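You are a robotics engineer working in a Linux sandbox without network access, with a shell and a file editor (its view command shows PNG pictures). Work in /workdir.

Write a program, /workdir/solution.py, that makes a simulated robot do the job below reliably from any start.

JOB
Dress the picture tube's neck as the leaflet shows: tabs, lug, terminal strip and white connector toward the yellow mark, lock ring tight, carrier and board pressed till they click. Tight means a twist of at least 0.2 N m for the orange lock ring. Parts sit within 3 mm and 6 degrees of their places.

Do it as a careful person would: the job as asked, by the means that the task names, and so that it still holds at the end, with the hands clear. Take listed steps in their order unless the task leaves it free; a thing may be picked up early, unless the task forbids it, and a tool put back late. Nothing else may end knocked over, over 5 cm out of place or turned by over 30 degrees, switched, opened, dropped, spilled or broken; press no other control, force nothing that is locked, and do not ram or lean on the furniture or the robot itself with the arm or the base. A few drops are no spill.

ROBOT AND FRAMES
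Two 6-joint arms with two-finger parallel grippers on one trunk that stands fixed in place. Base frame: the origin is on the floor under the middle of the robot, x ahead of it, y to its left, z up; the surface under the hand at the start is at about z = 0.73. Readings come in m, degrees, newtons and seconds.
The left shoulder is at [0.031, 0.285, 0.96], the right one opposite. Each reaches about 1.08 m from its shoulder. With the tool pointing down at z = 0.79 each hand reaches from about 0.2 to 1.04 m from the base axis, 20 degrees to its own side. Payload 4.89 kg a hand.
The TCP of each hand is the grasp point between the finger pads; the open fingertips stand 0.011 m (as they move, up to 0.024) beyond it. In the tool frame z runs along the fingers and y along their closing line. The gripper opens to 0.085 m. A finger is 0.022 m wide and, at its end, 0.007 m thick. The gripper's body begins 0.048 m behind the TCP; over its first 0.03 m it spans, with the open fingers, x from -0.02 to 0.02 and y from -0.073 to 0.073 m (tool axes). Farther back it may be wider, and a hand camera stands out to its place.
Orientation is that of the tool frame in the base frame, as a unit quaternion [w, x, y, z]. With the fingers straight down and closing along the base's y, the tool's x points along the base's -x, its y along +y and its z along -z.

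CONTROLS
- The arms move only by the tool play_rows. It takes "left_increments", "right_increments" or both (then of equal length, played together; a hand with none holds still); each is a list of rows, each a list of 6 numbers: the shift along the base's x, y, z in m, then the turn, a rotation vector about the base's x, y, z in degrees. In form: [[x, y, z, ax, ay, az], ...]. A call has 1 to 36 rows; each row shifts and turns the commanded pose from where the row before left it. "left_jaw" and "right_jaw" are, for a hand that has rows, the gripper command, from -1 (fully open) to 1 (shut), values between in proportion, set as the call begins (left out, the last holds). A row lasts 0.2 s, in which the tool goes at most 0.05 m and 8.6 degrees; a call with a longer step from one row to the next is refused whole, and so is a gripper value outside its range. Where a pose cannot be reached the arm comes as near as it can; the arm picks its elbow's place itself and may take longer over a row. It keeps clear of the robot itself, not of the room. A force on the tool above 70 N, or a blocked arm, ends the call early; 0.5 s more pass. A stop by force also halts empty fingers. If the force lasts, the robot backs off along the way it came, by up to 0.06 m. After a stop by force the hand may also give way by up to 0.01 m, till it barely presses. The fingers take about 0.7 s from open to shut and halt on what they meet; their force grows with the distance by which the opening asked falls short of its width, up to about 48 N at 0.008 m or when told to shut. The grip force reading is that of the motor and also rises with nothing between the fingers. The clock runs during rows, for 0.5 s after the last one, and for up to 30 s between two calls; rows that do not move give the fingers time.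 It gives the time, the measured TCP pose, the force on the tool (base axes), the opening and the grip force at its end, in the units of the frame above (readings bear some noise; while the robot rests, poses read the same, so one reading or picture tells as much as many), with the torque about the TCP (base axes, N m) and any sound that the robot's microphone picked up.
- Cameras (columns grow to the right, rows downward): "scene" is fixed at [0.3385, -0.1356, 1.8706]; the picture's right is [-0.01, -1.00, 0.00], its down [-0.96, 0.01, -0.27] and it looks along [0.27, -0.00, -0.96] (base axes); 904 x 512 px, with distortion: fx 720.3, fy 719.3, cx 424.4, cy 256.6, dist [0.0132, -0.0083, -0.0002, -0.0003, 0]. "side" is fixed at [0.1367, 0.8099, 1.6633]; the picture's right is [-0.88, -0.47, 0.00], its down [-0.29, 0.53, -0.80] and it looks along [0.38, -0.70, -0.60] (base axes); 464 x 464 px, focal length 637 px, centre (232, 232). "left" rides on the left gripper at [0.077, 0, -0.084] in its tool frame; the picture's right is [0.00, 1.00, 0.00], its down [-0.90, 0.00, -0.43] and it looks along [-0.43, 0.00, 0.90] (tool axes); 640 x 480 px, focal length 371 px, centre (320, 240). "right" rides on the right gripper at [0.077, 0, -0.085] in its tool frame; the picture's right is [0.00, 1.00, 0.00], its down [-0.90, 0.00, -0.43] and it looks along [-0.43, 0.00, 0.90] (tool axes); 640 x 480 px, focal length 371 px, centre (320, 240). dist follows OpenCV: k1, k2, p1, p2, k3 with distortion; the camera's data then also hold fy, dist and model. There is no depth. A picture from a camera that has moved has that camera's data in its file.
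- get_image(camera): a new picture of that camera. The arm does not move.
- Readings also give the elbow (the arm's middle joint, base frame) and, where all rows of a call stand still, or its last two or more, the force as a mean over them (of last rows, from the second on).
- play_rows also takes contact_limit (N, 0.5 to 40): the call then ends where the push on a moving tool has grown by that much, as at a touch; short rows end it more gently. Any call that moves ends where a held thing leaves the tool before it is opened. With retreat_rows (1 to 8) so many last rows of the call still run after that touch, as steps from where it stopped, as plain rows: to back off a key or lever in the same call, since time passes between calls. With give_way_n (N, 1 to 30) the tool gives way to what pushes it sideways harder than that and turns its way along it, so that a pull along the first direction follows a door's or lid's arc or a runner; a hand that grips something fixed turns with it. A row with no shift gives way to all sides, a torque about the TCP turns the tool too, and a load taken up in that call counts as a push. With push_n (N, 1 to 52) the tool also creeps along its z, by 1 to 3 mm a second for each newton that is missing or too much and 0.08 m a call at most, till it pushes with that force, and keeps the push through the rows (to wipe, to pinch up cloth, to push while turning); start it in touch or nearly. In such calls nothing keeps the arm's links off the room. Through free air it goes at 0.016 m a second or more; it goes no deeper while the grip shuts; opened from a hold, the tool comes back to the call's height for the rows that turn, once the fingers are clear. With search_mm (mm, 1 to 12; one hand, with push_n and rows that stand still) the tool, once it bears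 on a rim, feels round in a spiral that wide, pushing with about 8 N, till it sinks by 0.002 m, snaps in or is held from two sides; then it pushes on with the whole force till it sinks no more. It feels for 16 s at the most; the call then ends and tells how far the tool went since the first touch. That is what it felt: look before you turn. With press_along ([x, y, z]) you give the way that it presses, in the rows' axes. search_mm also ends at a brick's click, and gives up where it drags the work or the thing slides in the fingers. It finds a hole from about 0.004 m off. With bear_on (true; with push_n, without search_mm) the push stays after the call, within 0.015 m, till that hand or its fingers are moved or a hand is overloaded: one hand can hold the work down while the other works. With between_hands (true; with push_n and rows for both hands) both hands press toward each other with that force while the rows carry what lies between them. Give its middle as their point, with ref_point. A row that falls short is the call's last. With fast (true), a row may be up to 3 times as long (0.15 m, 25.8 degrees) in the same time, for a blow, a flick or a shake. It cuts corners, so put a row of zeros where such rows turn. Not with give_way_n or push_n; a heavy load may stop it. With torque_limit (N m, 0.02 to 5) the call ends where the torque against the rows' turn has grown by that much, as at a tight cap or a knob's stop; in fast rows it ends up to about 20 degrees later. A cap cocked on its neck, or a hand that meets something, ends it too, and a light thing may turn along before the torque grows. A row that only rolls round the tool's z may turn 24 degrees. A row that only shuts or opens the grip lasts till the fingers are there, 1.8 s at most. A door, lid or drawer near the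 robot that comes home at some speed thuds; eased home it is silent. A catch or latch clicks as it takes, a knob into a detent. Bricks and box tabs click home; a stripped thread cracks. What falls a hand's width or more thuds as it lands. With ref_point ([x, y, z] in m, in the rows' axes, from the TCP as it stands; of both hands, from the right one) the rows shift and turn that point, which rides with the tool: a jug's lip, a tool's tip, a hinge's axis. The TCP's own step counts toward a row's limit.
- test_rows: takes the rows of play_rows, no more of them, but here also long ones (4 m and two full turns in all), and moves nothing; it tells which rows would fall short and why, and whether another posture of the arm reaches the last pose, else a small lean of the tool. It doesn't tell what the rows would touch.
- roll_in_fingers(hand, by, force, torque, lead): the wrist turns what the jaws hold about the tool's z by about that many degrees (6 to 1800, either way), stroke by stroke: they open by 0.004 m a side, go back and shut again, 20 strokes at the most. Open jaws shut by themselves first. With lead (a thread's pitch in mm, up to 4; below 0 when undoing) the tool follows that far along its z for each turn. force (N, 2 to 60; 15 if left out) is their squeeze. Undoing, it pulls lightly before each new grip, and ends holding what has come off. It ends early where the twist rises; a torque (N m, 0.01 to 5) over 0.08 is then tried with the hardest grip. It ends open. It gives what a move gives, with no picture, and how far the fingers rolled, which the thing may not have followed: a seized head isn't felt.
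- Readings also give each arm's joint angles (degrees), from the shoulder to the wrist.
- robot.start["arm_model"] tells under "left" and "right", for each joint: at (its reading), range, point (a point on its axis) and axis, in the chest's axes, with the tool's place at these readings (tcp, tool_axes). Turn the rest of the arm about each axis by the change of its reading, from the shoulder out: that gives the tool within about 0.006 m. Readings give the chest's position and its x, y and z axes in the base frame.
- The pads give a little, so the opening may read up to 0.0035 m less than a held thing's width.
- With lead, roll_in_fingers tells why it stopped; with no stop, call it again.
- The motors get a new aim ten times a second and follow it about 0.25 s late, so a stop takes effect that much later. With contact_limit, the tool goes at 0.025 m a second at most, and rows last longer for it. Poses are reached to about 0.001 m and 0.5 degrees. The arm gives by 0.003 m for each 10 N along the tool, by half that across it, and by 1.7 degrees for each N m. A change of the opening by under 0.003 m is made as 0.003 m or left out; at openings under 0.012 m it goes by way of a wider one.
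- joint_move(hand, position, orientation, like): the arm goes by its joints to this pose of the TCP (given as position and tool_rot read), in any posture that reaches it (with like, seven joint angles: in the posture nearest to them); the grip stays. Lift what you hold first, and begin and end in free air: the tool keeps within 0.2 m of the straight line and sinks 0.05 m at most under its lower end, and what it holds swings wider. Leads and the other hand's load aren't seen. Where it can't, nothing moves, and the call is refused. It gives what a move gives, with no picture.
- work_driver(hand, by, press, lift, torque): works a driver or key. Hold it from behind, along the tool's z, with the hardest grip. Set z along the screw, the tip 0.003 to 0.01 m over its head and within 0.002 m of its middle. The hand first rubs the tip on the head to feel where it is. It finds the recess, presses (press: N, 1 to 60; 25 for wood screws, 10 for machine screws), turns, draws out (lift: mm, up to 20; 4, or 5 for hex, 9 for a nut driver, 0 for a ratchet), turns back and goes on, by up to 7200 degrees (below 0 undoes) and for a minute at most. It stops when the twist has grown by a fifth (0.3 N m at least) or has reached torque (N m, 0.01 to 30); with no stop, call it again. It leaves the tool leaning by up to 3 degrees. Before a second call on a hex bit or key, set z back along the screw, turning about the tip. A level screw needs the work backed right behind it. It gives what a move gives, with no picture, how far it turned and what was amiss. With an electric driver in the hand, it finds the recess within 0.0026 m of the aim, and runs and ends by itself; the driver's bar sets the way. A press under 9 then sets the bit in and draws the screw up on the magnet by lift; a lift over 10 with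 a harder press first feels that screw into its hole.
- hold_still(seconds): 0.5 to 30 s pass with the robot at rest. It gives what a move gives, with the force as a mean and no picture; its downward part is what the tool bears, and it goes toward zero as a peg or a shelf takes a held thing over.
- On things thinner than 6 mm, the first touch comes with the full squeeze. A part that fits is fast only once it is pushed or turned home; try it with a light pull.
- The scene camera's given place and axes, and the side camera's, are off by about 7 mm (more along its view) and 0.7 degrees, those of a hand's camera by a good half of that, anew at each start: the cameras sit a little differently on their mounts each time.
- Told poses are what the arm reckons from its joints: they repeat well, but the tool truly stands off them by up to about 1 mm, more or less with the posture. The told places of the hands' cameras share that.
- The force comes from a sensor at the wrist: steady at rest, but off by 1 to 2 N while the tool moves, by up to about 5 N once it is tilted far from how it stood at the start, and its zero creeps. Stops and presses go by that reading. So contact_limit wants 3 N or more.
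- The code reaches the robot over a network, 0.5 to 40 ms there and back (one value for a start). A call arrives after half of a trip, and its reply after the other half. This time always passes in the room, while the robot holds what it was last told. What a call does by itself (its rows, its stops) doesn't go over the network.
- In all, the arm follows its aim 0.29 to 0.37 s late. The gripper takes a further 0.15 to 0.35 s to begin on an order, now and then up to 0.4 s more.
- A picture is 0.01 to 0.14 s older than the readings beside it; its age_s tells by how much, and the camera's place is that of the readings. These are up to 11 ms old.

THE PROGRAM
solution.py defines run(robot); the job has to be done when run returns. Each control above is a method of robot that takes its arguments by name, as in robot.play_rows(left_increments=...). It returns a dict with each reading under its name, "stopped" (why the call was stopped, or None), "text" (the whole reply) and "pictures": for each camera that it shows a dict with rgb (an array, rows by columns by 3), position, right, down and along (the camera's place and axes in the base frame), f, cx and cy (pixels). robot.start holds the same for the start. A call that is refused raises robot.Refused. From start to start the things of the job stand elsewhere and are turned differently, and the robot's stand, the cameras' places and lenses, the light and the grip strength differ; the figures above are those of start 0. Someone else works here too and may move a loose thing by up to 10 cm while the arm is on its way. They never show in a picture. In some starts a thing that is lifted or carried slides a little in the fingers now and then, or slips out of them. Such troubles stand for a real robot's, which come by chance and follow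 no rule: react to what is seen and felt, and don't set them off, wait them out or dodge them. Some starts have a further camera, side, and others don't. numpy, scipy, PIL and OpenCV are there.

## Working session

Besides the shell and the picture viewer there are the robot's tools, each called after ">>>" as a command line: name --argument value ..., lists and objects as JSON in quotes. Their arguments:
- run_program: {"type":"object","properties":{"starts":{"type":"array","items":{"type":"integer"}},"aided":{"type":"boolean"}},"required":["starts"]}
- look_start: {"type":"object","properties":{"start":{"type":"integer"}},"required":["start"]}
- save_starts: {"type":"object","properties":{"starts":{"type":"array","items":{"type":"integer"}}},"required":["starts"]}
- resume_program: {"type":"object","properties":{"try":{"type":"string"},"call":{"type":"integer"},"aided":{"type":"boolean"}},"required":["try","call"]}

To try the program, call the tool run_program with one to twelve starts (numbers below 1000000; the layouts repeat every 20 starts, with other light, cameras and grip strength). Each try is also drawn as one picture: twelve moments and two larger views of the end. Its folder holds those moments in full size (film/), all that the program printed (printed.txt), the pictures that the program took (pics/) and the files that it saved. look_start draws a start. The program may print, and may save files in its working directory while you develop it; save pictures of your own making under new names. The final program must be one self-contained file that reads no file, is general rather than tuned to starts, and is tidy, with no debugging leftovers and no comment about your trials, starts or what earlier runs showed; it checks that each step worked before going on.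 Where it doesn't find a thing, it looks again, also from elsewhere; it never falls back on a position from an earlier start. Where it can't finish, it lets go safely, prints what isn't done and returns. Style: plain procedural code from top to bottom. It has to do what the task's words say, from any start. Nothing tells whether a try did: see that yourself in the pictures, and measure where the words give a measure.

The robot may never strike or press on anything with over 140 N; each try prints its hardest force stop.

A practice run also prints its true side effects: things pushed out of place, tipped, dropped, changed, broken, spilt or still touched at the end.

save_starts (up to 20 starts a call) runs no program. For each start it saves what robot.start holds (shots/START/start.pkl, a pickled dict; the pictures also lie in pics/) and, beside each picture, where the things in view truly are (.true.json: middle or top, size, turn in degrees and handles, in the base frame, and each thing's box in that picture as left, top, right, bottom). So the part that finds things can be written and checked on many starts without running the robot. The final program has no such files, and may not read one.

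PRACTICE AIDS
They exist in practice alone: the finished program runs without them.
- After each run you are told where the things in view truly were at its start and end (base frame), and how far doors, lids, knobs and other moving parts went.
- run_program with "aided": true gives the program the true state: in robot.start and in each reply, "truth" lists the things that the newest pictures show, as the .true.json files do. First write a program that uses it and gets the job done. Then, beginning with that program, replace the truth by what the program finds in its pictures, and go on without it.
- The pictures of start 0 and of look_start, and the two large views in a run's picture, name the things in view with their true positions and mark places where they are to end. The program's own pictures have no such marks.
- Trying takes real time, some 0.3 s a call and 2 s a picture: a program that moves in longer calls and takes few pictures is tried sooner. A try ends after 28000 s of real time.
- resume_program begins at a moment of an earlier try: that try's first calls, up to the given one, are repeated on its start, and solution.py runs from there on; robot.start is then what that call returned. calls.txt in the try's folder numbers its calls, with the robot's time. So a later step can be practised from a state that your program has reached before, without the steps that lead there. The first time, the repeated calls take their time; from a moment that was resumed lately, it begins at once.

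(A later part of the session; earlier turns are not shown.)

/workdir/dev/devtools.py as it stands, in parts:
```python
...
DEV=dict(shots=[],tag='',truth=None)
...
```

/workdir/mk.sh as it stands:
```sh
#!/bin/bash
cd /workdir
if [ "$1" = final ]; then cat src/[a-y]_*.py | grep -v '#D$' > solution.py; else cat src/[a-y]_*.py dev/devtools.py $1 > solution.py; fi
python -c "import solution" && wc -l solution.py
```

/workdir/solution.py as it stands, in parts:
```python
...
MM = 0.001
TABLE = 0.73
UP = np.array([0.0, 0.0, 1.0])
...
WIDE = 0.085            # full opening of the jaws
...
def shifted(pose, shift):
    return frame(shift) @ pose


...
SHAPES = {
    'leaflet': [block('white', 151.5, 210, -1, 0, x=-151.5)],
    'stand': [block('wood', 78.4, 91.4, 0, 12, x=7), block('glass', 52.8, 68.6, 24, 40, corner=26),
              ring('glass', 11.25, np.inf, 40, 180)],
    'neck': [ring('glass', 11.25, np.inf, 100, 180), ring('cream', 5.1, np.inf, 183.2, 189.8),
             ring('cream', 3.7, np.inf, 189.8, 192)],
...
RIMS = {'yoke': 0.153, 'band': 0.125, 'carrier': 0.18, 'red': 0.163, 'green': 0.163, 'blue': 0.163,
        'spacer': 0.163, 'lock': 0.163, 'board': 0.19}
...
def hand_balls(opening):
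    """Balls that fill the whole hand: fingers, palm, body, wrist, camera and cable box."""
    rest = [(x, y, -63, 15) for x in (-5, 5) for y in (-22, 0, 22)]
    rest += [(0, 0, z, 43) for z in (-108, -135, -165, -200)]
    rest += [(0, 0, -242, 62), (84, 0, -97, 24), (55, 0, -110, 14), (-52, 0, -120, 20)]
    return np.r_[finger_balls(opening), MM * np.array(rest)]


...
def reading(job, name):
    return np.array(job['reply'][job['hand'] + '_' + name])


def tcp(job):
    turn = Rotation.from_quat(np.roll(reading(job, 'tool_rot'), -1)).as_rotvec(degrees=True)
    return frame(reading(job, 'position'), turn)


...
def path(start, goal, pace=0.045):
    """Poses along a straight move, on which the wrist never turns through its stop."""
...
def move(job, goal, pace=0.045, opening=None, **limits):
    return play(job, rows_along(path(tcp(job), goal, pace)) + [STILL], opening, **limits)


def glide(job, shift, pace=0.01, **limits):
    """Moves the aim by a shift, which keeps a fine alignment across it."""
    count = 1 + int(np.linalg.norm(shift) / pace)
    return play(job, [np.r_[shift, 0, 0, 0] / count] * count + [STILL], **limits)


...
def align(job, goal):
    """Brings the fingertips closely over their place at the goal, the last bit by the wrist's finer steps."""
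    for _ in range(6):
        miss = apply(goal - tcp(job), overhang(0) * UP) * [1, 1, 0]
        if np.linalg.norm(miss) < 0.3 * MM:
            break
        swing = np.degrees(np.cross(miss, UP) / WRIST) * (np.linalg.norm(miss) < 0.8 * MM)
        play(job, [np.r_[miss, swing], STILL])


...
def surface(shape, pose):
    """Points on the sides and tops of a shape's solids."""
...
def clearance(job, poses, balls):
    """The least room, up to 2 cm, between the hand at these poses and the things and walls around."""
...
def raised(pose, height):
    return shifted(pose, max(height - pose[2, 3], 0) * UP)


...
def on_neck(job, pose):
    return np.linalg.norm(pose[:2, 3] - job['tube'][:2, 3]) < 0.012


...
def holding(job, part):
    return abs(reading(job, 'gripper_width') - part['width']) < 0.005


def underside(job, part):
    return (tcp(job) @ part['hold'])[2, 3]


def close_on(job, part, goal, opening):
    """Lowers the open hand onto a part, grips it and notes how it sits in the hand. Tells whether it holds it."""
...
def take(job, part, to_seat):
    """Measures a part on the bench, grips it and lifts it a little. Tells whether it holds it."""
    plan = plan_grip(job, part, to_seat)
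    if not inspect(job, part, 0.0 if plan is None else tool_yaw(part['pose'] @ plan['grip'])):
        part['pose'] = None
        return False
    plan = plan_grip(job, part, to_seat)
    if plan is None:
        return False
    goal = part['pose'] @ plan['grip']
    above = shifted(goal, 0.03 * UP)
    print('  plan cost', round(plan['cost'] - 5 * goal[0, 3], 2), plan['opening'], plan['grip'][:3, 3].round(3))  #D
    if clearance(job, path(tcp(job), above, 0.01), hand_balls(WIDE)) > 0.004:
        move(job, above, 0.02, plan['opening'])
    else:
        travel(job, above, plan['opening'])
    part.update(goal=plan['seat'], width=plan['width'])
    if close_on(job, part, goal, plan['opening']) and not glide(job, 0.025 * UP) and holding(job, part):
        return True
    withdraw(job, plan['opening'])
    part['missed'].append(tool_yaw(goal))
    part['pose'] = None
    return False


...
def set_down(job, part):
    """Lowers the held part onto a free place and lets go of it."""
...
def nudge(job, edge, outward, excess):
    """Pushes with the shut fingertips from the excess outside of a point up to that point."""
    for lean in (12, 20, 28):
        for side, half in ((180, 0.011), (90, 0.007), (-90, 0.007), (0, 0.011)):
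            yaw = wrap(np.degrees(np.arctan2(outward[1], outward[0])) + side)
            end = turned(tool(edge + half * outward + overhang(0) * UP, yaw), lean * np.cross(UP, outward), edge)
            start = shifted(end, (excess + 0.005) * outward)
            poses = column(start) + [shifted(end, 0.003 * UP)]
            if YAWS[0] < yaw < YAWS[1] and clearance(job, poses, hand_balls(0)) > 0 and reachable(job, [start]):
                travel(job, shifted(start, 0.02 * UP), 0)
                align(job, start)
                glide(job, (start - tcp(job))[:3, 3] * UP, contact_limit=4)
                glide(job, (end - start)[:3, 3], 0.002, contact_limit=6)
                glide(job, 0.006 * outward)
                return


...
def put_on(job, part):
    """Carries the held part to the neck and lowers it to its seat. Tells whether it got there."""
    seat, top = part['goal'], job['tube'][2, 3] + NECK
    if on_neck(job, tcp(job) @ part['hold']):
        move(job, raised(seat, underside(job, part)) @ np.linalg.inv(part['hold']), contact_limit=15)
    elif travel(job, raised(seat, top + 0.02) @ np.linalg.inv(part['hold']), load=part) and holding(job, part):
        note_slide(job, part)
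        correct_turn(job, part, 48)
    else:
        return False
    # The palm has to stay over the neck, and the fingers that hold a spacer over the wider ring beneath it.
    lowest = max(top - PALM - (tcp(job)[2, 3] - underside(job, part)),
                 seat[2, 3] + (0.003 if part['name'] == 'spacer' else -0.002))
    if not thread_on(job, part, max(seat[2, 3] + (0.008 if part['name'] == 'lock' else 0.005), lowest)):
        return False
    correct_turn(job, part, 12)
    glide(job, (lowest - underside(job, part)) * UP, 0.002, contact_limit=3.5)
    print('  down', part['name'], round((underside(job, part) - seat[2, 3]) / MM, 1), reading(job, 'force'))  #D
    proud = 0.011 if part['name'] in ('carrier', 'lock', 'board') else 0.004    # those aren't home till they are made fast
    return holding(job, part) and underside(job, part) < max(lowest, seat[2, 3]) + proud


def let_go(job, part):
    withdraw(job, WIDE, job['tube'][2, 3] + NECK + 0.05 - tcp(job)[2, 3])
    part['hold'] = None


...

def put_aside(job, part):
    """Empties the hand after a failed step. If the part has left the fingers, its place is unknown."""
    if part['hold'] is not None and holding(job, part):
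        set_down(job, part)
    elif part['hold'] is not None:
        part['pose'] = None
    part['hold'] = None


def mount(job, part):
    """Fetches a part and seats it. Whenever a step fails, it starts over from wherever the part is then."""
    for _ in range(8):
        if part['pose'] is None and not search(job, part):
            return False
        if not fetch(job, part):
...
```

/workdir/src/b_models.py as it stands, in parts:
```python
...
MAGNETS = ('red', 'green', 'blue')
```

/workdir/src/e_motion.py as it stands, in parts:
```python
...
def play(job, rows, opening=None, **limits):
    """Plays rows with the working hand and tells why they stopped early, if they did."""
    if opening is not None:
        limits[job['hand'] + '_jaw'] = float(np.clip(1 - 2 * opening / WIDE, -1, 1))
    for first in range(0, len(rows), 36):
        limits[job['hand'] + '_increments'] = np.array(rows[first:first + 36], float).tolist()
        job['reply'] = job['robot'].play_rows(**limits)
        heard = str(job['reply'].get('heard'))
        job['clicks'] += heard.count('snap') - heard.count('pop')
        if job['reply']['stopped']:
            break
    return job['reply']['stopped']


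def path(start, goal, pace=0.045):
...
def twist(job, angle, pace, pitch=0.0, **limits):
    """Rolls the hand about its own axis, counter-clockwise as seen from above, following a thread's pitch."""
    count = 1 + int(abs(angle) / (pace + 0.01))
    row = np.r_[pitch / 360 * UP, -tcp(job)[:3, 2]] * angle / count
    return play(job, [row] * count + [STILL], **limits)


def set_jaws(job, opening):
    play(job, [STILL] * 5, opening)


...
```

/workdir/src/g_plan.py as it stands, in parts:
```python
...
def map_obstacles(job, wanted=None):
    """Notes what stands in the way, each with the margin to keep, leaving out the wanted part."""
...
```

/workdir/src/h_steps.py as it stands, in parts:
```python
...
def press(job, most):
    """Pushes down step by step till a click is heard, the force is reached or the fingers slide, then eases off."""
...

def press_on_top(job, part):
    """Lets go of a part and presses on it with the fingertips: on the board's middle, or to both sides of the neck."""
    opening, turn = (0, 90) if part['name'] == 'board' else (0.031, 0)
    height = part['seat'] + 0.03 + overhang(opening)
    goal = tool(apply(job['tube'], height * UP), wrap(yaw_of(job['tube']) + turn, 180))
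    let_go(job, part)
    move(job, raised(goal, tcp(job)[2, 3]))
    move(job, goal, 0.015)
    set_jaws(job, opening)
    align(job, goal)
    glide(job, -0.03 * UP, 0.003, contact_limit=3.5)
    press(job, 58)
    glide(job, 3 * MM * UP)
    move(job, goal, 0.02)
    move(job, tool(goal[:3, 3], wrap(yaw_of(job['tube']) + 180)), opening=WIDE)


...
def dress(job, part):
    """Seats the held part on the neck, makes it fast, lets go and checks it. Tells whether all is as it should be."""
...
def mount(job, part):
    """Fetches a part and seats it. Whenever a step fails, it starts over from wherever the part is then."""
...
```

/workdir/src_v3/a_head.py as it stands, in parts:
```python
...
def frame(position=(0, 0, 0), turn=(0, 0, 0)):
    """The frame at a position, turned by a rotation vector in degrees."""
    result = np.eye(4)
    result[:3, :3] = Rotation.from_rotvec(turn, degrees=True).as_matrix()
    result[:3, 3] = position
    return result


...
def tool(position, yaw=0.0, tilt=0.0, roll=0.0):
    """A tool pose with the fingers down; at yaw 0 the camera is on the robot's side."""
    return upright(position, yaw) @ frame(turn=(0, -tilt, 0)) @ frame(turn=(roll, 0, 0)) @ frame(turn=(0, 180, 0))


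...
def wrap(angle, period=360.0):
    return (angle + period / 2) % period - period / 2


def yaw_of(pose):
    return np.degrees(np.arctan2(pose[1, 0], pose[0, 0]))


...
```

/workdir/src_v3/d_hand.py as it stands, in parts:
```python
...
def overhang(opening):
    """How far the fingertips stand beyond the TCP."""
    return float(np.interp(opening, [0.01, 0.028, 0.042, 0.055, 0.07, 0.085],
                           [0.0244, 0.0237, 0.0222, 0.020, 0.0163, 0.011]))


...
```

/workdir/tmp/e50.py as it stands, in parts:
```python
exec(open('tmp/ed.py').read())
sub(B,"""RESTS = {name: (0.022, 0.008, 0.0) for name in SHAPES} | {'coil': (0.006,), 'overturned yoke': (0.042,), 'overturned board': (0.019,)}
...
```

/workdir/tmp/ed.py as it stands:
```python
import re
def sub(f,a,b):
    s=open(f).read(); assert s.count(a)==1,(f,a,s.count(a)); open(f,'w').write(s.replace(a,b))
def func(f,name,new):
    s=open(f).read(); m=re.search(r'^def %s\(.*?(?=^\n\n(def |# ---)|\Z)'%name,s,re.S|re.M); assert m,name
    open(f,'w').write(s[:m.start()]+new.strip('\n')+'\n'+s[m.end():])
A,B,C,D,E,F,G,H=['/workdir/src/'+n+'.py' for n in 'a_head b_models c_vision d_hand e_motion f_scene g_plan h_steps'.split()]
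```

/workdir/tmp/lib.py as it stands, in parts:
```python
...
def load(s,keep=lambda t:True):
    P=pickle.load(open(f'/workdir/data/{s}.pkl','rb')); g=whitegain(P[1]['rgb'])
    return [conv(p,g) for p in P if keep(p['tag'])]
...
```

```bash
cd /workdir; cat > tmp/e1.py <<'E'
exec(open('tmp/ed.py').read())
sub(E,"""        if np.linalg.norm(miss) < 0.3 * MM:
            break
""","""        if not 0.3 * MM < np.linalg.norm(miss) < 0.02:
            break
""")
func(G,'travel','''def swept_balls(job, opening):
    """Balls that fill the hand all the while its jaws go to an opening."""
    width = reading(job, 'gripper_width')
    stages = [width] if opening is None else np.linspace(width, opening, 2 + int(abs(opening - width) / 0.02))
    return np.concatenate([hand_balls(stage) for stage in stages])


def travel(job, goal, opening=None, load=None):
    """Goes up, across and down, no higher than it takes to stay clear. Tells whether it arrived."""
    start, balls = tcp(job), swept_balls(job, opening)
    if load is not None:
        points = surface(SHAPES[load['name']], load['hold'])[::5]
        balls = np.r_[balls, np.c_[points, np.full(len(points), 0.008)]]
    lowest = TABLE + 0.07 + np.max(balls[:, 2] + balls[:, 3])
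    for height in np.arange(lowest, 1.1, 0.02):
        if clearance(job, path(raised(start, height), raised(goal, height), 0.012), balls) > 0.007:
            break
    if height > start[2, 3] and move(job, raised(start, height), 0.025):
        return False
    if move(job, raised(goal, height), opening=opening):
        return False
    return height <= goal[2, 3] or not move(job, goal, 0.025)
''')
sub(H,"""    if clearance(job, path(tcp(job), above, 0.01), hand_balls(WIDE)) > 0.004:
        move(job, above, 0.02, plan['opening'])
    else:
        travel(job, above, plan['opening'])
    part.update(goal=plan['seat'], width=plan['width'])
    if close_on(job, part, goal, plan['opening']) and not glide(job, 0.025 * UP) and holding(job, part):
""","""    if clearance(job, path(tcp(job), above, 0.01), swept_balls(job, plan['opening'])) > 0.004:
        arrived = not move(job, above, 0.02, plan['opening'])
    else:
        arrived = travel(job, above, plan['opening'])
    part.update(goal=plan['seat'], width=plan['width'])
    if arrived and close_on(job, part, goal, plan['opening']) and not glide(job, 0.025 * UP) and holding(job, part):
""")
sub(H,"""                travel(job, shifted(start, 0.02 * UP), 0)
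                align(job, start)
                glide(job, (start - tcp(job))[:3, 3] * UP, contact_limit=4)
                glide(job, (end - start)[:3, 3], 0.002, contact_limit=6)
                glide(job, 0.006 * outward)
                return
""","""                if travel(job, shifted(start, 0.02 * UP), 0):
                    align(job, start)
                    glide(job, (start - tcp(job))[:3, 3] * UP, contact_limit=4)
                    glide(job, (end - start)[:3, 3], 0.002, contact_limit=6)
                    glide(job, 0.006 * outward)
                return
""")
sub(H,"""    backs off and tries a little to the side; past the rim, the neck guides it. Tells whether it got there.\"\"\"""",
"""    backs off and tries a little to the side; past the rim, the neck guides it and it is pushed on if it drags.
    Tells whether it got there.\"\"\"""")
sub(H,"""    for _ in range(6):
        if not bottom + MM < underside(job, part) < past:
            break
        glide(job, (bottom - underside(job, part)) * UP, 0.004, contact_limit=7)
""","""    for limit in (7, 7, 10, 10, 14, 14, 18, 18):
        if not bottom + MM < underside(job, part) < past:
            break
        glide(job, (bottom - underside(job, part)) * UP, 0.004, contact_limit=limit)
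""")
sub(H,"""    glide(job, (lowest - underside(job, part)) * UP, 0.002, contact_limit=3.5)
    print('  down', part['name'], round((underside(job, part) - seat[2, 3]) / MM, 1), reading(job, 'force'))  #D
    proud = 0.011 if part['name'] in ('carrier', 'lock', 'board') else 0.004    # those aren't home till they are made fast
    return holding(job, part) and underside(job, part) < max(lowest, seat[2, 3]) + proud
""","""    proud = 0.011 if part['name'] in ('carrier', 'lock', 'board') else 0.003    # those have yet to be made fast
    for limit in (3.5, 12, 12):     # the firmer pushes lay a ring flat that has tipped in the fingers
        glide(job, (lowest - underside(job, part)) * UP, 0.002, contact_limit=limit)
        print('  down', part['name'], round((underside(job, part) - seat[2, 3]) / MM, 1), reading(job, 'force'))  #D
        if underside(job, part) < max(lowest, seat[2, 3]) + proud:
            return holding(job, part)
    return False
""")
func(H,'put_aside','''def put_aside(job, part):
    """Empties the hand after a failed step. A part that sticks on the neck is left there, as lifting it might
    pull others off. Like a part that has slipped out of the fingers, it then has to be looked for."""
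    if part['hold'] is None:
        return
    rim = job['tube'][2, 3] + RIMS.get(part['name'], 0)
    if not holding(job, part):
        part.update(pose=None, hold=None)
    elif on_neck(job, tcp(job) @ part['hold']) and underside(job, part) < rim - 0.004:
        let_go(job, part)
        part['pose'] = None
    else:
        set_down(job, part)
''')
E
python tmp/e1.py && ./mk.sh && awk 'length>120' solution.py | grep -v '#D$' | head; sed -n 225,275p runs/045_start47/calls.txt | tr '\n' ';'
```

```text
1642 solution.py
                ex=[l[:100] for l in r['text'].split('\n') if not l.startswith(('left','right','chest','time_s')) and 'as much as was asked' not in l and 'so far' not in l and 'torque grew' not in l and 'snap' not in l]
    DEV['shots'].append(dict(s,raw=cv2.imencode('.jpg',s['raw'],[cv2.IMWRITE_JPEG_QUALITY,98,cv2.IMWRITE_JPEG_SAMPLING_FACTOR,cv2.IMWRITE_JPEG_SAMPLING_FACTOR_444])[1],truth=DEV['truth'],hand=job['hand'],call=DEV['n'],tag=DEV['tag']+' '+'/'.join(f.name for f in traceback.extract_stack()[-4:-1] if f.name not in('look','main','run','g')))); DEV['job']=job
    pickle.dump((DEV['shots'],{k:v for k,v in DEV['job'].items() if k in('cameras','tube','leaflet','bench','woodwork','pegs','parts','loose','done')}),open('pics.pkl','wb'))
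    return 'E%s %.1f tilt %.0f/%s'%(((pose-T)[:3,3]*1000).round(1),wrap(yaw_of(pose)-yaw_of(T),180 if part['name']=='coil' else 360)*is_keyed(part),lean_of(pose),DEV['tilt'])
    pickle.dump({k:v for k,v in job.items() if k not in('robot','reply','obstacles')},open('job%d.pkl'%job['done'],'wb'))
    print('STEP',job['done'],part['name'],'call',DEV.get('n'),'t',round(job['reply']['time_s']),'cpu',round(time.process_time()))
    if len(T)<5 or T['lock']['centre'][2]<.85: return 'TRUE %s'%[int(T[k]['yaw']+90) for k in('red','green mag','blue') if k in T and T[k]['centre'][2]>.85]
    return 'TRUE %s carrier %d rel %d z %.3f'%([int(T[k]['yaw']+90) for k in('red','green mag','blue')],T['carrier']['yaw'],wrap(T['lock']['yaw']-T['carrier']['yaw']),T['lock']['centre'][2])
225 339.1 s play_rows;226 341.8 s play_rows;227 341.8 s get_image;228 343.5 s play_rows;229 345.4 s play_rows;230 345.5 s test_rows;231 345.5 s test_rows;232 345.5 s test_rows;233 347.3 s play_rows;234 349.2 s play_rows;235 349.2 s get_image;236 349.3 s test_rows;237 350.4 s play_rows;238 352.6 s play_rows;239 353.7 s play_rows;240 353.8 s get_image;241 353.9 s test_rows;242 355.0 s play_rows;243 356.7 s play_rows;244 357.8 s play_rows;245 358.9 s play_rows;246 360.0 s play_rows;247 361.1 s play_rows;248 362.3 s play_rows;249 363.4 s play_rows;250 365.4 s play_rows;251 367.6 s play_rows;252 369.0 s play_rows;253 371.6 s play_rows;254 373.9 s play_rows;255 375.2 s play_rows;256 375.2 s get_image;257 375.5 s get_image;258 378.5 s play_rows;259 379.6 s play_rows;260 380.6 s play_rows;261 381.7 s play_rows;262 382.8 s play_rows;263 383.9 s play_rows;264 385.0 s play_rows;265 386.8 s play_rows;266 387.9 s play_rows;267 389.1 s play_rows;268 390.2 s play_rows;269 391.2 s play_rows;270 392.2 s play_rows;271 393.8 s play_rows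;272 393.8 s test_rows;273 395.6 s play_rows;274 397.6 s play_rows;275 400.3 s play_rows;
```

```bash
cd /workdir; cat > dev/x.py <<'E'
def _run(robot):
    job=dict(robot=robot,reply=robot.start); job.update(pickle.load(open('/workdir/runs/045_start47/job4.pkl','rb'))); DEV['job']=job; DEV['n']=0
    part=job['parts'][4]
    seat=job['tube']@frame(part['seat']*UP)
    grip=tool(-0.0005*UP,180)@frame((0,0,-overhang(0.041)))
    part.update(goal=seat,width=0.041,hold=np.linalg.inv(grip))
    map_obstacles(job,part)
    print(tcp(job)[:3,3]-job['tube'][:3,3], reading(job,'force'))
    print(dress(job,part), job['clicks'])
E
./mk.sh dev/x.py
```

```text
1651 solution.py
```

>>> resume_program --try "045_start47" --call 265 --aided true

```text
start 47: the program ran to its end; ended at 398 s after 8 calls; force stops 0; side effects: none; picture: runs/046_start47/film.png
truly, at the start (base frame, m): black degaussing coil middle [0.793, -0.588, 0.735], turned -156.0 degrees; copper deflection yoke middle [0.71, -0.095, 0.752], turned -20.0 degrees; steel clamp band middle [0.546, -0.07, 0.756], turned -130.0 degrees; red magnet ring middle [0.627, -0.422, 0.754], turned -40.0 degrees; white spacer ring middle [0.549, 0.003, 0.754], turned -90.0 degrees; green magnet ring middle [0.625, -0.076, 0.754], turned -65.0 degrees; white spacer ring middle [0.631, -0.493, 0.754], turned -90.0 degrees; blue magnet ring middle [0.544, -0.413, 0.754], turned -125.0 degrees; black ring carrier middle [0.631, 0.003, 0.771], turned 90.0 degrees; orange lock ring middle [0.549, -0.493, 0.757], turned 90.0 degrees; green neck board middle [0.783, 0.06, 0.74], turned -175.0 degrees
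truly, at the end (base frame, m): black degaussing coil middle [0.629, -0.244, 0.777], turned -92.0 degrees; copper deflection yoke middle [0.63, -0.245, 0.833], turned -91.0 degrees; steel clamp band middle [0.626, -0.244, 0.849], turned -90.0 degrees; red magnet ring middle [0.623, -0.245, 0.862], turned -90.0 degrees; white spacer ring middle [0.549, 0.003, 0.754], turned -90.0 degrees; green magnet ring middle [0.625, -0.076, 0.754], turned -65.0 degrees; white spacer ring middle [0.631, -0.493, 0.754], turned -90.0 degrees; blue magnet ring middle [0.544, -0.413, 0.754], turned -125.0 degrees; black ring carrier middle [0.63, -0.245, 0.875], turned 91.0 degrees; orange lock ring middle [0.549, -0.493, 0.757], turned 90.0 degrees; green neck board middle [0.783, 0.06, 0.74], turned -175.0 degrees; picture tube leaflet middle [0.844, -0.2, 0.863], turned -90.0 degrees; folded teal t-shirt middle [0.483, 0.283, 0.759], turned -89.0 degrees; folded teal t-shirt middle [0.491, 0.286, 0.739], turned -91.0 degrees
[0.0010476  0.00019262 0.18032828] [-0.4  0.6  0.7]
  turn red 0.5 seen [-1.6  0.   1. ] belief 0.56 err E[ 1.3  0.3 -0.8] 0.6 tilt 0/1
  down red 1.2 [-0.1 -0.1  1.4]
  turn red 0.2 seen [-1. -0.  1.] belief 0.7 err E[ 0.7  0.6 -1. ] 0.3 tilt 0/0
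True 1
real 7 cpu 1
.
```

```bash
cd /workdir; cat > tmp/e1.py <<'E'
exec(open('tmp/ed.py').read())
sub(H,"""            break
        glide(job, (bottom - underside(job, part)) * UP, 0.004, contact_limit=limit)
""","""            break
        if job['reply']['stopped']:
            align(job, part['goal'] @ np.linalg.inv(part['hold']))
        glide(job, (bottom - underside(job, part)) * UP, 0.004, contact_limit=limit)
""")
E
python tmp/e1.py; ./mk.sh dev/x.py
```

```text
1653 solution.py
```

>>> resume_program --try "045_start47" --call 271 --aided true

```text
start 47: the program ran to its end; ended at 410 s after 14 calls; force stops 0; side effects: crt red is still touched; picture: runs/047_start47/film.png
truly, at the start (base frame, m): black degaussing coil middle [0.793, -0.588, 0.735], turned -156.0 degrees; copper deflection yoke middle [0.71, -0.095, 0.752], turned -20.0 degrees; steel clamp band middle [0.546, -0.07, 0.756], turned -130.0 degrees; red magnet ring middle [0.627, -0.422, 0.754], turned -40.0 degrees; white spacer ring middle [0.549, 0.003, 0.754], turned -90.0 degrees; green magnet ring middle [0.625, -0.076, 0.754], turned -65.0 degrees; white spacer ring middle [0.631, -0.493, 0.754], turned -90.0 degrees; blue magnet ring middle [0.544, -0.413, 0.754], turned -125.0 degrees; black ring carrier middle [0.631, 0.003, 0.771], turned 90.0 degrees; orange lock ring middle [0.549, -0.493, 0.757], turned 90.0 degrees; green neck board middle [0.783, 0.06, 0.74], turned -175.0 degrees
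truly, at the end (base frame, m): black degaussing coil middle [0.629, -0.244, 0.777], turned -92.0 degrees; copper deflection yoke middle [0.63, -0.245, 0.833], turned -91.0 degrees; steel clamp band middle [0.626, -0.244, 0.849], turned -90.0 degrees; red magnet ring middle [0.624, -0.245, 0.877], turned -89.0 degrees; white spacer ring middle [0.549, 0.003, 0.754], turned -90.0 degrees; green magnet ring middle [0.625, -0.076, 0.754], turned -65.0 degrees; white spacer ring middle [0.631, -0.493, 0.754], turned -90.0 degrees; blue magnet ring middle [0.544, -0.413, 0.754], turned -125.0 degrees; black ring carrier middle [0.63, -0.245, 0.875], turned 91.0 degrees; orange lock ring middle [0.549, -0.493, 0.757], turned 90.0 degrees; green neck board middle [0.783, 0.06, 0.74], turned -175.0 degrees; picture tube leaflet middle [0.844, -0.2, 0.863], turned -90.0 degrees; folded teal t-shirt middle [0.483, 0.283, 0.759], turned -89.0 degrees; folded teal t-shirt middle [0.491, 0.286, 0.739], turned -91.0 degrees
[ 0.0002476  -0.00020738  0.16612828] [-0.8  0.6  0.2]
  DRAG red 0.0095 [0.1 0.2 0.7]
  DRAG red 0.0095 [-0.1  0.1  1. ]
  DRAG red 0.0094 [-0.3  0.1  1.2]
  DRAG red 0.0093 [-0.1  0.1  0.8]
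  DRAG red 0.0093 [-0.5  0.2  1.5]
  DRAG red 0.0092 [0.  0.  0.6]
  DRAG red 0.0091 [0.3 0.3 0.9]
  DRAG red 0.0091 [-0.1  0.4  1.1]
False 1
real 14 cpu 0
.
```

>>> resume_program --try "045_start47" --call 267 --aided true

```text
start 47: the program ran to its end; ended at 402 s after 9 calls; force stops 0; side effects: none; picture: runs/048_start47/film.png
truly, at the start (base frame, m): black degaussing coil middle [0.793, -0.588, 0.735], turned -156.0 degrees; copper deflection yoke middle [0.71, -0.095, 0.752], turned -20.0 degrees; steel clamp band middle [0.546, -0.07, 0.756], turned -130.0 degrees; red magnet ring middle [0.627, -0.422, 0.754], turned -40.0 degrees; white spacer ring middle [0.549, 0.003, 0.754], turned -90.0 degrees; green magnet ring middle [0.625, -0.076, 0.754], turned -65.0 degrees; white spacer ring middle [0.631, -0.493, 0.754], turned -90.0 degrees; blue magnet ring middle [0.544, -0.413, 0.754], turned -125.0 degrees; black ring carrier middle [0.631, 0.003, 0.771], turned 90.0 degrees; orange lock ring middle [0.549, -0.493, 0.757], turned 90.0 degrees; green neck board middle [0.783, 0.06, 0.74], turned -175.0 degrees
truly, at the end (base frame, m): black degaussing coil middle [0.629, -0.244, 0.777], turned -92.0 degrees; copper deflection yoke middle [0.63, -0.245, 0.833], turned -91.0 degrees; steel clamp band middle [0.626, -0.244, 0.849], turned -90.0 degrees; red magnet ring middle [0.624, -0.245, 0.862], turned -90.0 degrees; white spacer ring middle [0.549, 0.003, 0.754], turned -90.0 degrees; green magnet ring middle [0.625, -0.076, 0.754], turned -65.0 degrees; white spacer ring middle [0.631, -0.493, 0.754], turned -90.0 degrees; blue magnet ring middle [0.544, -0.413, 0.754], turned -125.0 degrees; black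 ring carrier middle [0.63, -0.245, 0.875], turned 92.0 degrees; orange lock ring middle [0.549, -0.493, 0.757], turned 90.0 degrees; green neck board middle [0.783, 0.06, 0.74], turned -175.0 degrees; picture tube leaflet middle [0.844, -0.2, 0.863], turned -90.0 degrees; folded teal t-shirt middle [0.483, 0.283, 0.759], turned -89.0 degrees; folded teal t-shirt middle [0.491, 0.286, 0.739], turned -91.0 degrees
[0.0003476  0.00029262 0.17772828] [-0.9 -0.1 -2.7]
  turn red 0.4 seen [ 0.6 -0.2 -3. ] belief 0.43 err E[ 0.5  0.7 -1.5] 0.4 tilt 0/11
  down red 4.4 [0.1 0.1 0. ]
  down red 0.9 [-1.4  0.9  6.2]
  turn red 0.6 seen [-0.1 -0.1  1. ] belief 0.7 err E[-0.3  0.6 -1. ] 0.6 tilt 0/0
True 1
real 10 cpu 1
.
```

```bash
cd /workdir; cat > tmp/e1.py <<'E'
exec(open('tmp/ed.py').read())
sub(H,"""            align(job, part['goal'] @ np.linalg.inv(part['hold']))
""","""            align(job, part['goal'] @ np.linalg.inv(part['hold']))
            for angle in (5, -10, 5):
                twist(job, angle, 10, torque_limit=0.3)
""")
E
cp src/h_steps.py tmp/h_keep.py; python tmp/e1.py; ./mk.sh dev/x.py
```

```text
1655 solution.py
```

>>> resume_program --try "045_start47" --call 271 --aided true

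```text
start 47: the program ran to its end; ended at 463 s after 64 calls; force stops 0; side effects: crt red is still touched; picture: runs/049_start47/film.png
truly, at the start (base frame, m): black degaussing coil middle [0.793, -0.588, 0.735], turned -156.0 degrees; copper deflection yoke middle [0.71, -0.095, 0.752], turned -20.0 degrees; steel clamp band middle [0.546, -0.07, 0.756], turned -130.0 degrees; red magnet ring middle [0.627, -0.422, 0.754], turned -40.0 degrees; white spacer ring middle [0.549, 0.003, 0.754], turned -90.0 degrees; green magnet ring middle [0.625, -0.076, 0.754], turned -65.0 degrees; white spacer ring middle [0.631, -0.493, 0.754], turned -90.0 degrees; blue magnet ring middle [0.544, -0.413, 0.754], turned -125.0 degrees; black ring carrier middle [0.631, 0.003, 0.771], turned 90.0 degrees; orange lock ring middle [0.549, -0.493, 0.757], turned 90.0 degrees; green neck board middle [0.783, 0.06, 0.74], turned -175.0 degrees
truly, at the end (base frame, m): black degaussing coil middle [0.629, -0.244, 0.777], turned -92.0 degrees; copper deflection yoke middle [0.63, -0.245, 0.833], turned -91.0 degrees; steel clamp band middle [0.626, -0.244, 0.849], turned -90.0 degrees; red magnet ring middle [0.625, -0.248, 0.877], turned -61.0 degrees; white spacer ring middle [0.549, 0.003, 0.754], turned -90.0 degrees; green magnet ring middle [0.625, -0.076, 0.754], turned -65.0 degrees; white spacer ring middle [0.631, -0.493, 0.754], turned -90.0 degrees; blue magnet ring middle [0.544, -0.413, 0.754], turned -125.0 degrees; black ring carrier middle [0.63, -0.245, 0.875], turned 120.0 degrees; orange lock ring middle [0.549, -0.493, 0.757], turned 90.0 degrees; green neck board middle [0.783, 0.06, 0.74], turned -175.0 degrees; picture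 tube leaflet middle [0.844, -0.2, 0.863], turned -90.0 degrees; folded teal t-shirt middle [0.483, 0.283, 0.759], turned -89.0 degrees; folded teal t-shirt middle [0.491, 0.286, 0.739], turned -91.0 degrees
[ 0.0002476  -0.00020738  0.16612828] [-0.8  0.6  0.2]
  DRAG red 0.0095 [0.2 0.4 0.5]
  DRAG red 0.0093 [ 0.1 -0.2  1. ]
  DRAG red 0.0093 [-0.1  0.4  0.9]
  DRAG red 0.0093 [-0.7 -0.5  1.3]
  DRAG red 0.0092 [0.4 0.6 0.3]
  DRAG red 0.0093 [-0.6  0.   0.8]
  DRAG red 0.0091 [-0.5  0.   0.2]
  DRAG red 0.0089 [-0.2  0.2  0.5]
False 1
real 69 cpu 1
.
```

```bash
cd /workdir; cp tmp/h_keep.py src/h_steps.py; cat > tmp/e1.py <<'E'
exec(open('tmp/ed.py').read())
func(H,'press_on_top','''def press_on_top(job, part, most):
    """Lets go of a part and presses on it with the fingertips: on the board's middle, or to both sides of the neck."""
    opening = 0 if part['name'] == 'board' else 0.031
    height = underside(job, part) + 0.03 + overhang(opening)
    goal = tool((*job['tube'][:2, 3], height), wrap(yaw_of(job['tube']) + 90, 180))
    let_go(job, part)
    move(job, raised(goal, tcp(job)[2, 3]))
    move(job, goal, 0.015)
    set_jaws(job, opening)
    align(job, goal)
    glide(job, -0.03 * UP, 0.003, contact_limit=3.5)
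    press(job, most)
    glide(job, 3 * MM * UP)
    move(job, goal, 0.02)
    move(job, tool(goal[:3, 3], wrap(yaw_of(job['tube']) + 180)), opening=WIDE)
''')
sub(H,"        press_on_top(job, part)\n","        press_on_top(job, part, 58)\n")
sub(H,"""underside(job, part) < rim - 0.004:
        let_go(job, part)
""","""underside(job, part) < rim - 0.004:
        if part['name'] in (*MAGNETS, 'spacer'):
            press_on_top(job, part, 20)     # a wedged ring comes free when its high side is pressed
        let_go(job, part)
""")
E
python tmp/e1.py; cat > dev/x.py <<'E'
def _run(robot):
    job=dict(robot=robot,reply=robot.start); job.update(pickle.load(open('/workdir/runs/045_start47/job4.pkl','rb'))); DEV['job']=job; DEV['n']=0
    part=job['parts'][4]
    seat=job['tube']@frame(part['seat']*UP)
    grip=tool(-0.0005*UP,180)@frame((0,0,-overhang(0.041)))
    part.update(goal=seat,width=0.041,hold=np.linalg.inv(grip))
    map_obstacles(job,part)
    print(dress(job,part), job['clicks'])
    put_aside(job,part)
    print(mount(job,part), job['clicks'])
E
./mk.sh dev/x.py; grep -h -B1 -A1 "  press 0" runs/0{20,21,45}*/printed.txt | cut -c1-100 | head -60
```

```text
1656 solution.py
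  down board 6.3 [-0.1  0.   1.2]
  press 0 [-3.7 -1.  20.3] 0.009 0.9408
  press 1 [-7.2 -2.7 33.4] 0.0165 0.9492
--
  down board 1.3 [-1.2 -0.8  0.5]
  press 0 [-4.7 -1.9 21. ] 0.0105 0.9376
  press 1 [-8.4 -3.8 31.4] 0.0165 0.9488
--
  down board 1.5 [-0.1  0.   1.1]
  press 0 [-3.8 -1.2 21.2] 0.0105 0.9372
  press 1 [-5.  -1.6 21.7] 0.012 0.9492
--
  down board 1.3 [0.4 0.3 1. ]
  press 0 [-1.4  0.  20.8] 0.0105 0.9367
  press 1 [-5.7 -2.2 31.2] 0.0165 0.949
--
  down board 1.5 [0.  0.1 1.1]
  press 0 [-3.2  1.2 21.9] 0.0105 0.9369
  press 1 [-5.5 -2.  22.4] 0.012 0.9496
--
  down board 1.8 [-0.4 -0.4  1. ]
  press 0 [-4.3 -1.7 20.4] 0.009 0.9381
  press 1 [-6.4 -2.5 22.8] 0.012 0.9489
--
  down board 1.6 [-1.  -0.7  0.8]
  press 0 [-7.1 -4.4 21.7] 0.0105 0.939
  press 1 [-5.5 -2.5 21.8] 0.012 0.9497
--
  down board 2.0 [ 0.4 -1.   0.9]
  press 0 [-3.4 -2.6 21.6] 0.0105 0.9369
  press 1 [-7.4 -3.2 32.3] 0.0165 0.949
--
  down board 0.2 [ 0.4 -0.3  1.3]
  press 0 [-3.4 -1.3 21. ] 0.009 0.9355
  press 1 [-6.4 -2.3 29.6] 0.015 0.9495
--
  down board 2.4 [ 0.4 -0.4  1. ]
  press 0 [-1.3 -1.7 21.2] 0.0105 0.9384
  press 1 [-5.8 -3.1 25.4] 0.0135 0.9498
--
  down board 1.0 [-0.1  0.   2.4]
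  press 0 [-3.9 -1.2 20.7] 0.009 0.9366
  press 1 [-6.1 -2.9 27.8] 0.0135 0.9488
--
  down board 2.1 [-0.4 -0.2  0.6]
  press 0 [-4.6 -1.7 20.8] 0.0105 0.9374
  press 1 [-6.1 -2.4 26.4] 0.0135 0.949
--
  down board 2.2 [-0.3  0.3  0.8]
  press 0 [-4.1 -0.9 20.2] 0.009 sank 0.0004
  press 1 [-4.8 -1.  20.8] 0.0105 sank 0.0013
--
  down board 1.4 [-0.5 -0.2  1.8]
  press 0 [-3.7 -1.5 20.7] 0.009 sank 0.0002
  press 1 [-8.8 -2.5 33.6] 0.0165 sank 0.0017
--
  down board 0.6 [ 0.3 -0.7  1.1]
  press 0 [-3.4 -2.  21.2] 0.0105 sank 0.0004
  press 1 [-4.4 -2.5 22.1] 0.012 sank 0.0017
```

>>> resume_program --try "045_start47" --call 271 --aided true

```text
start 47: the program ran to its end; ended at 513 s after 78 calls; force stops 0; side effects: none; picture: runs/050_start47/film.png
truly, at the start (base frame, m): black degaussing coil middle [0.793, -0.588, 0.735], turned -156.0 degrees; copper deflection yoke middle [0.71, -0.095, 0.752], turned -20.0 degrees; steel clamp band middle [0.546, -0.07, 0.756], turned -130.0 degrees; red magnet ring middle [0.627, -0.422, 0.754], turned -40.0 degrees; white spacer ring middle [0.549, 0.003, 0.754], turned -90.0 degrees; green magnet ring middle [0.625, -0.076, 0.754], turned -65.0 degrees; white spacer ring middle [0.631, -0.493, 0.754], turned -90.0 degrees; blue magnet ring middle [0.544, -0.413, 0.754], turned -125.0 degrees; black ring carrier middle [0.631, 0.003, 0.771], turned 90.0 degrees; orange lock ring middle [0.549, -0.493, 0.757], turned 90.0 degrees; green neck board middle [0.783, 0.06, 0.74], turned -175.0 degrees
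truly, at the end (base frame, m): black degaussing coil middle [0.629, -0.244, 0.777], turned -92.0 degrees; copper deflection yoke middle [0.63, -0.245, 0.833], turned -91.0 degrees; steel clamp band middle [0.626, -0.244, 0.849], turned -90.0 degrees; red magnet ring middle [0.624, -0.245, 0.862], turned -89.0 degrees; white spacer ring middle [0.549, 0.003, 0.754], turned -90.0 degrees; green magnet ring middle [0.625, -0.076, 0.754], turned -65.0 degrees; white spacer ring middle [0.631, -0.493, 0.754], turned -90.0 degrees; blue magnet ring middle [0.544, -0.413, 0.754], turned -125.0 degrees; black ring carrier middle [0.63, -0.245, 0.875], turned 91.0 degrees; orange lock ring middle [0.549, -0.493, 0.757], turned 90.0 degrees; green neck board middle [0.783, 0.06, 0.74], turned -175.0 degrees; picture tube leaflet middle [0.844, -0.2, 0.863], turned -90.0 degrees; folded teal t-shirt middle [0.483, 0.283, 0.759], turned -89.0 degrees; folded teal t-shirt middle [0.491, 0.286, 0.739], turned -91.0 degrees
  DRAG red 0.0095 [0.1 0.2 0.7]
  DRAG red 0.0095 [-0.1  0.1  1. ]
  DRAG red 0.0094 [-0.3  0.1  1.2]
  DRAG red 0.0093 [-0.1  0.1  0.8]
  DRAG red 0.0093 [-0.5  0.2  1.5]
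  DRAG red 0.0092 [0.  0.  0.6]
  DRAG red 0.0091 [0.3 0.3 0.9]
  DRAG red 0.0091 [-0.1  0.4  1.1]
False 1
  press 0 [-3.2 -0.8 20.4] 0.012 sank 0.0033
STEP 4 red call 41 t 450 cpu 0
  loose [('red', None)]
  on tube red 0.63 E[-0.2  0.6 -1. ] 0.4 tilt 0/0
  take red yaw 0 lean 0 off [-0.   0.1 -1. ] 
  turn red -0.1 seen [-0.3 -0.3  1. ] belief 0.56 err E[-0.1  0.7 -0.5] -0.7 tilt 0/0
  down red 0.2 [0.  0.1 1.2]
  turn red 0.5 seen [-0.1 -0.6  1. ] belief 0.7 err E[-0.3  0.5 -1. ] -0.4 tilt 0/0
True 1
real 86 cpu 13
.
```

```bash
cd /workdir; cat > tmp/e1.py <<'E'
exec(open('tmp/ed.py').read())
sub(H,"    for limit in (7, 7, 10, 10, 14, 14, 18, 18):\n","    for _ in range(6):\n")
sub(H,"UP, 0.004, contact_limit=limit)","UP, 0.004, contact_limit=7)")
sub(H,"""past the rim, the neck guides it and it is pushed on if it drags.
    Tells whether it got there.""","""where it drags past the rim, it is centred anew.
    Tells whether it got there.""")
E
python tmp/e1.py; grep -h "PAD" runs/0{20,21,45}_start*/solution.py | sort | uniq -c; echo "PAD=6000" > dev/x.py; ./mk.sh dev/x.py
```

```text
      6     print(' '*PAD+'.')
      6 RESUME=None; STOP=99; PAD=0
1647 solution.py
```

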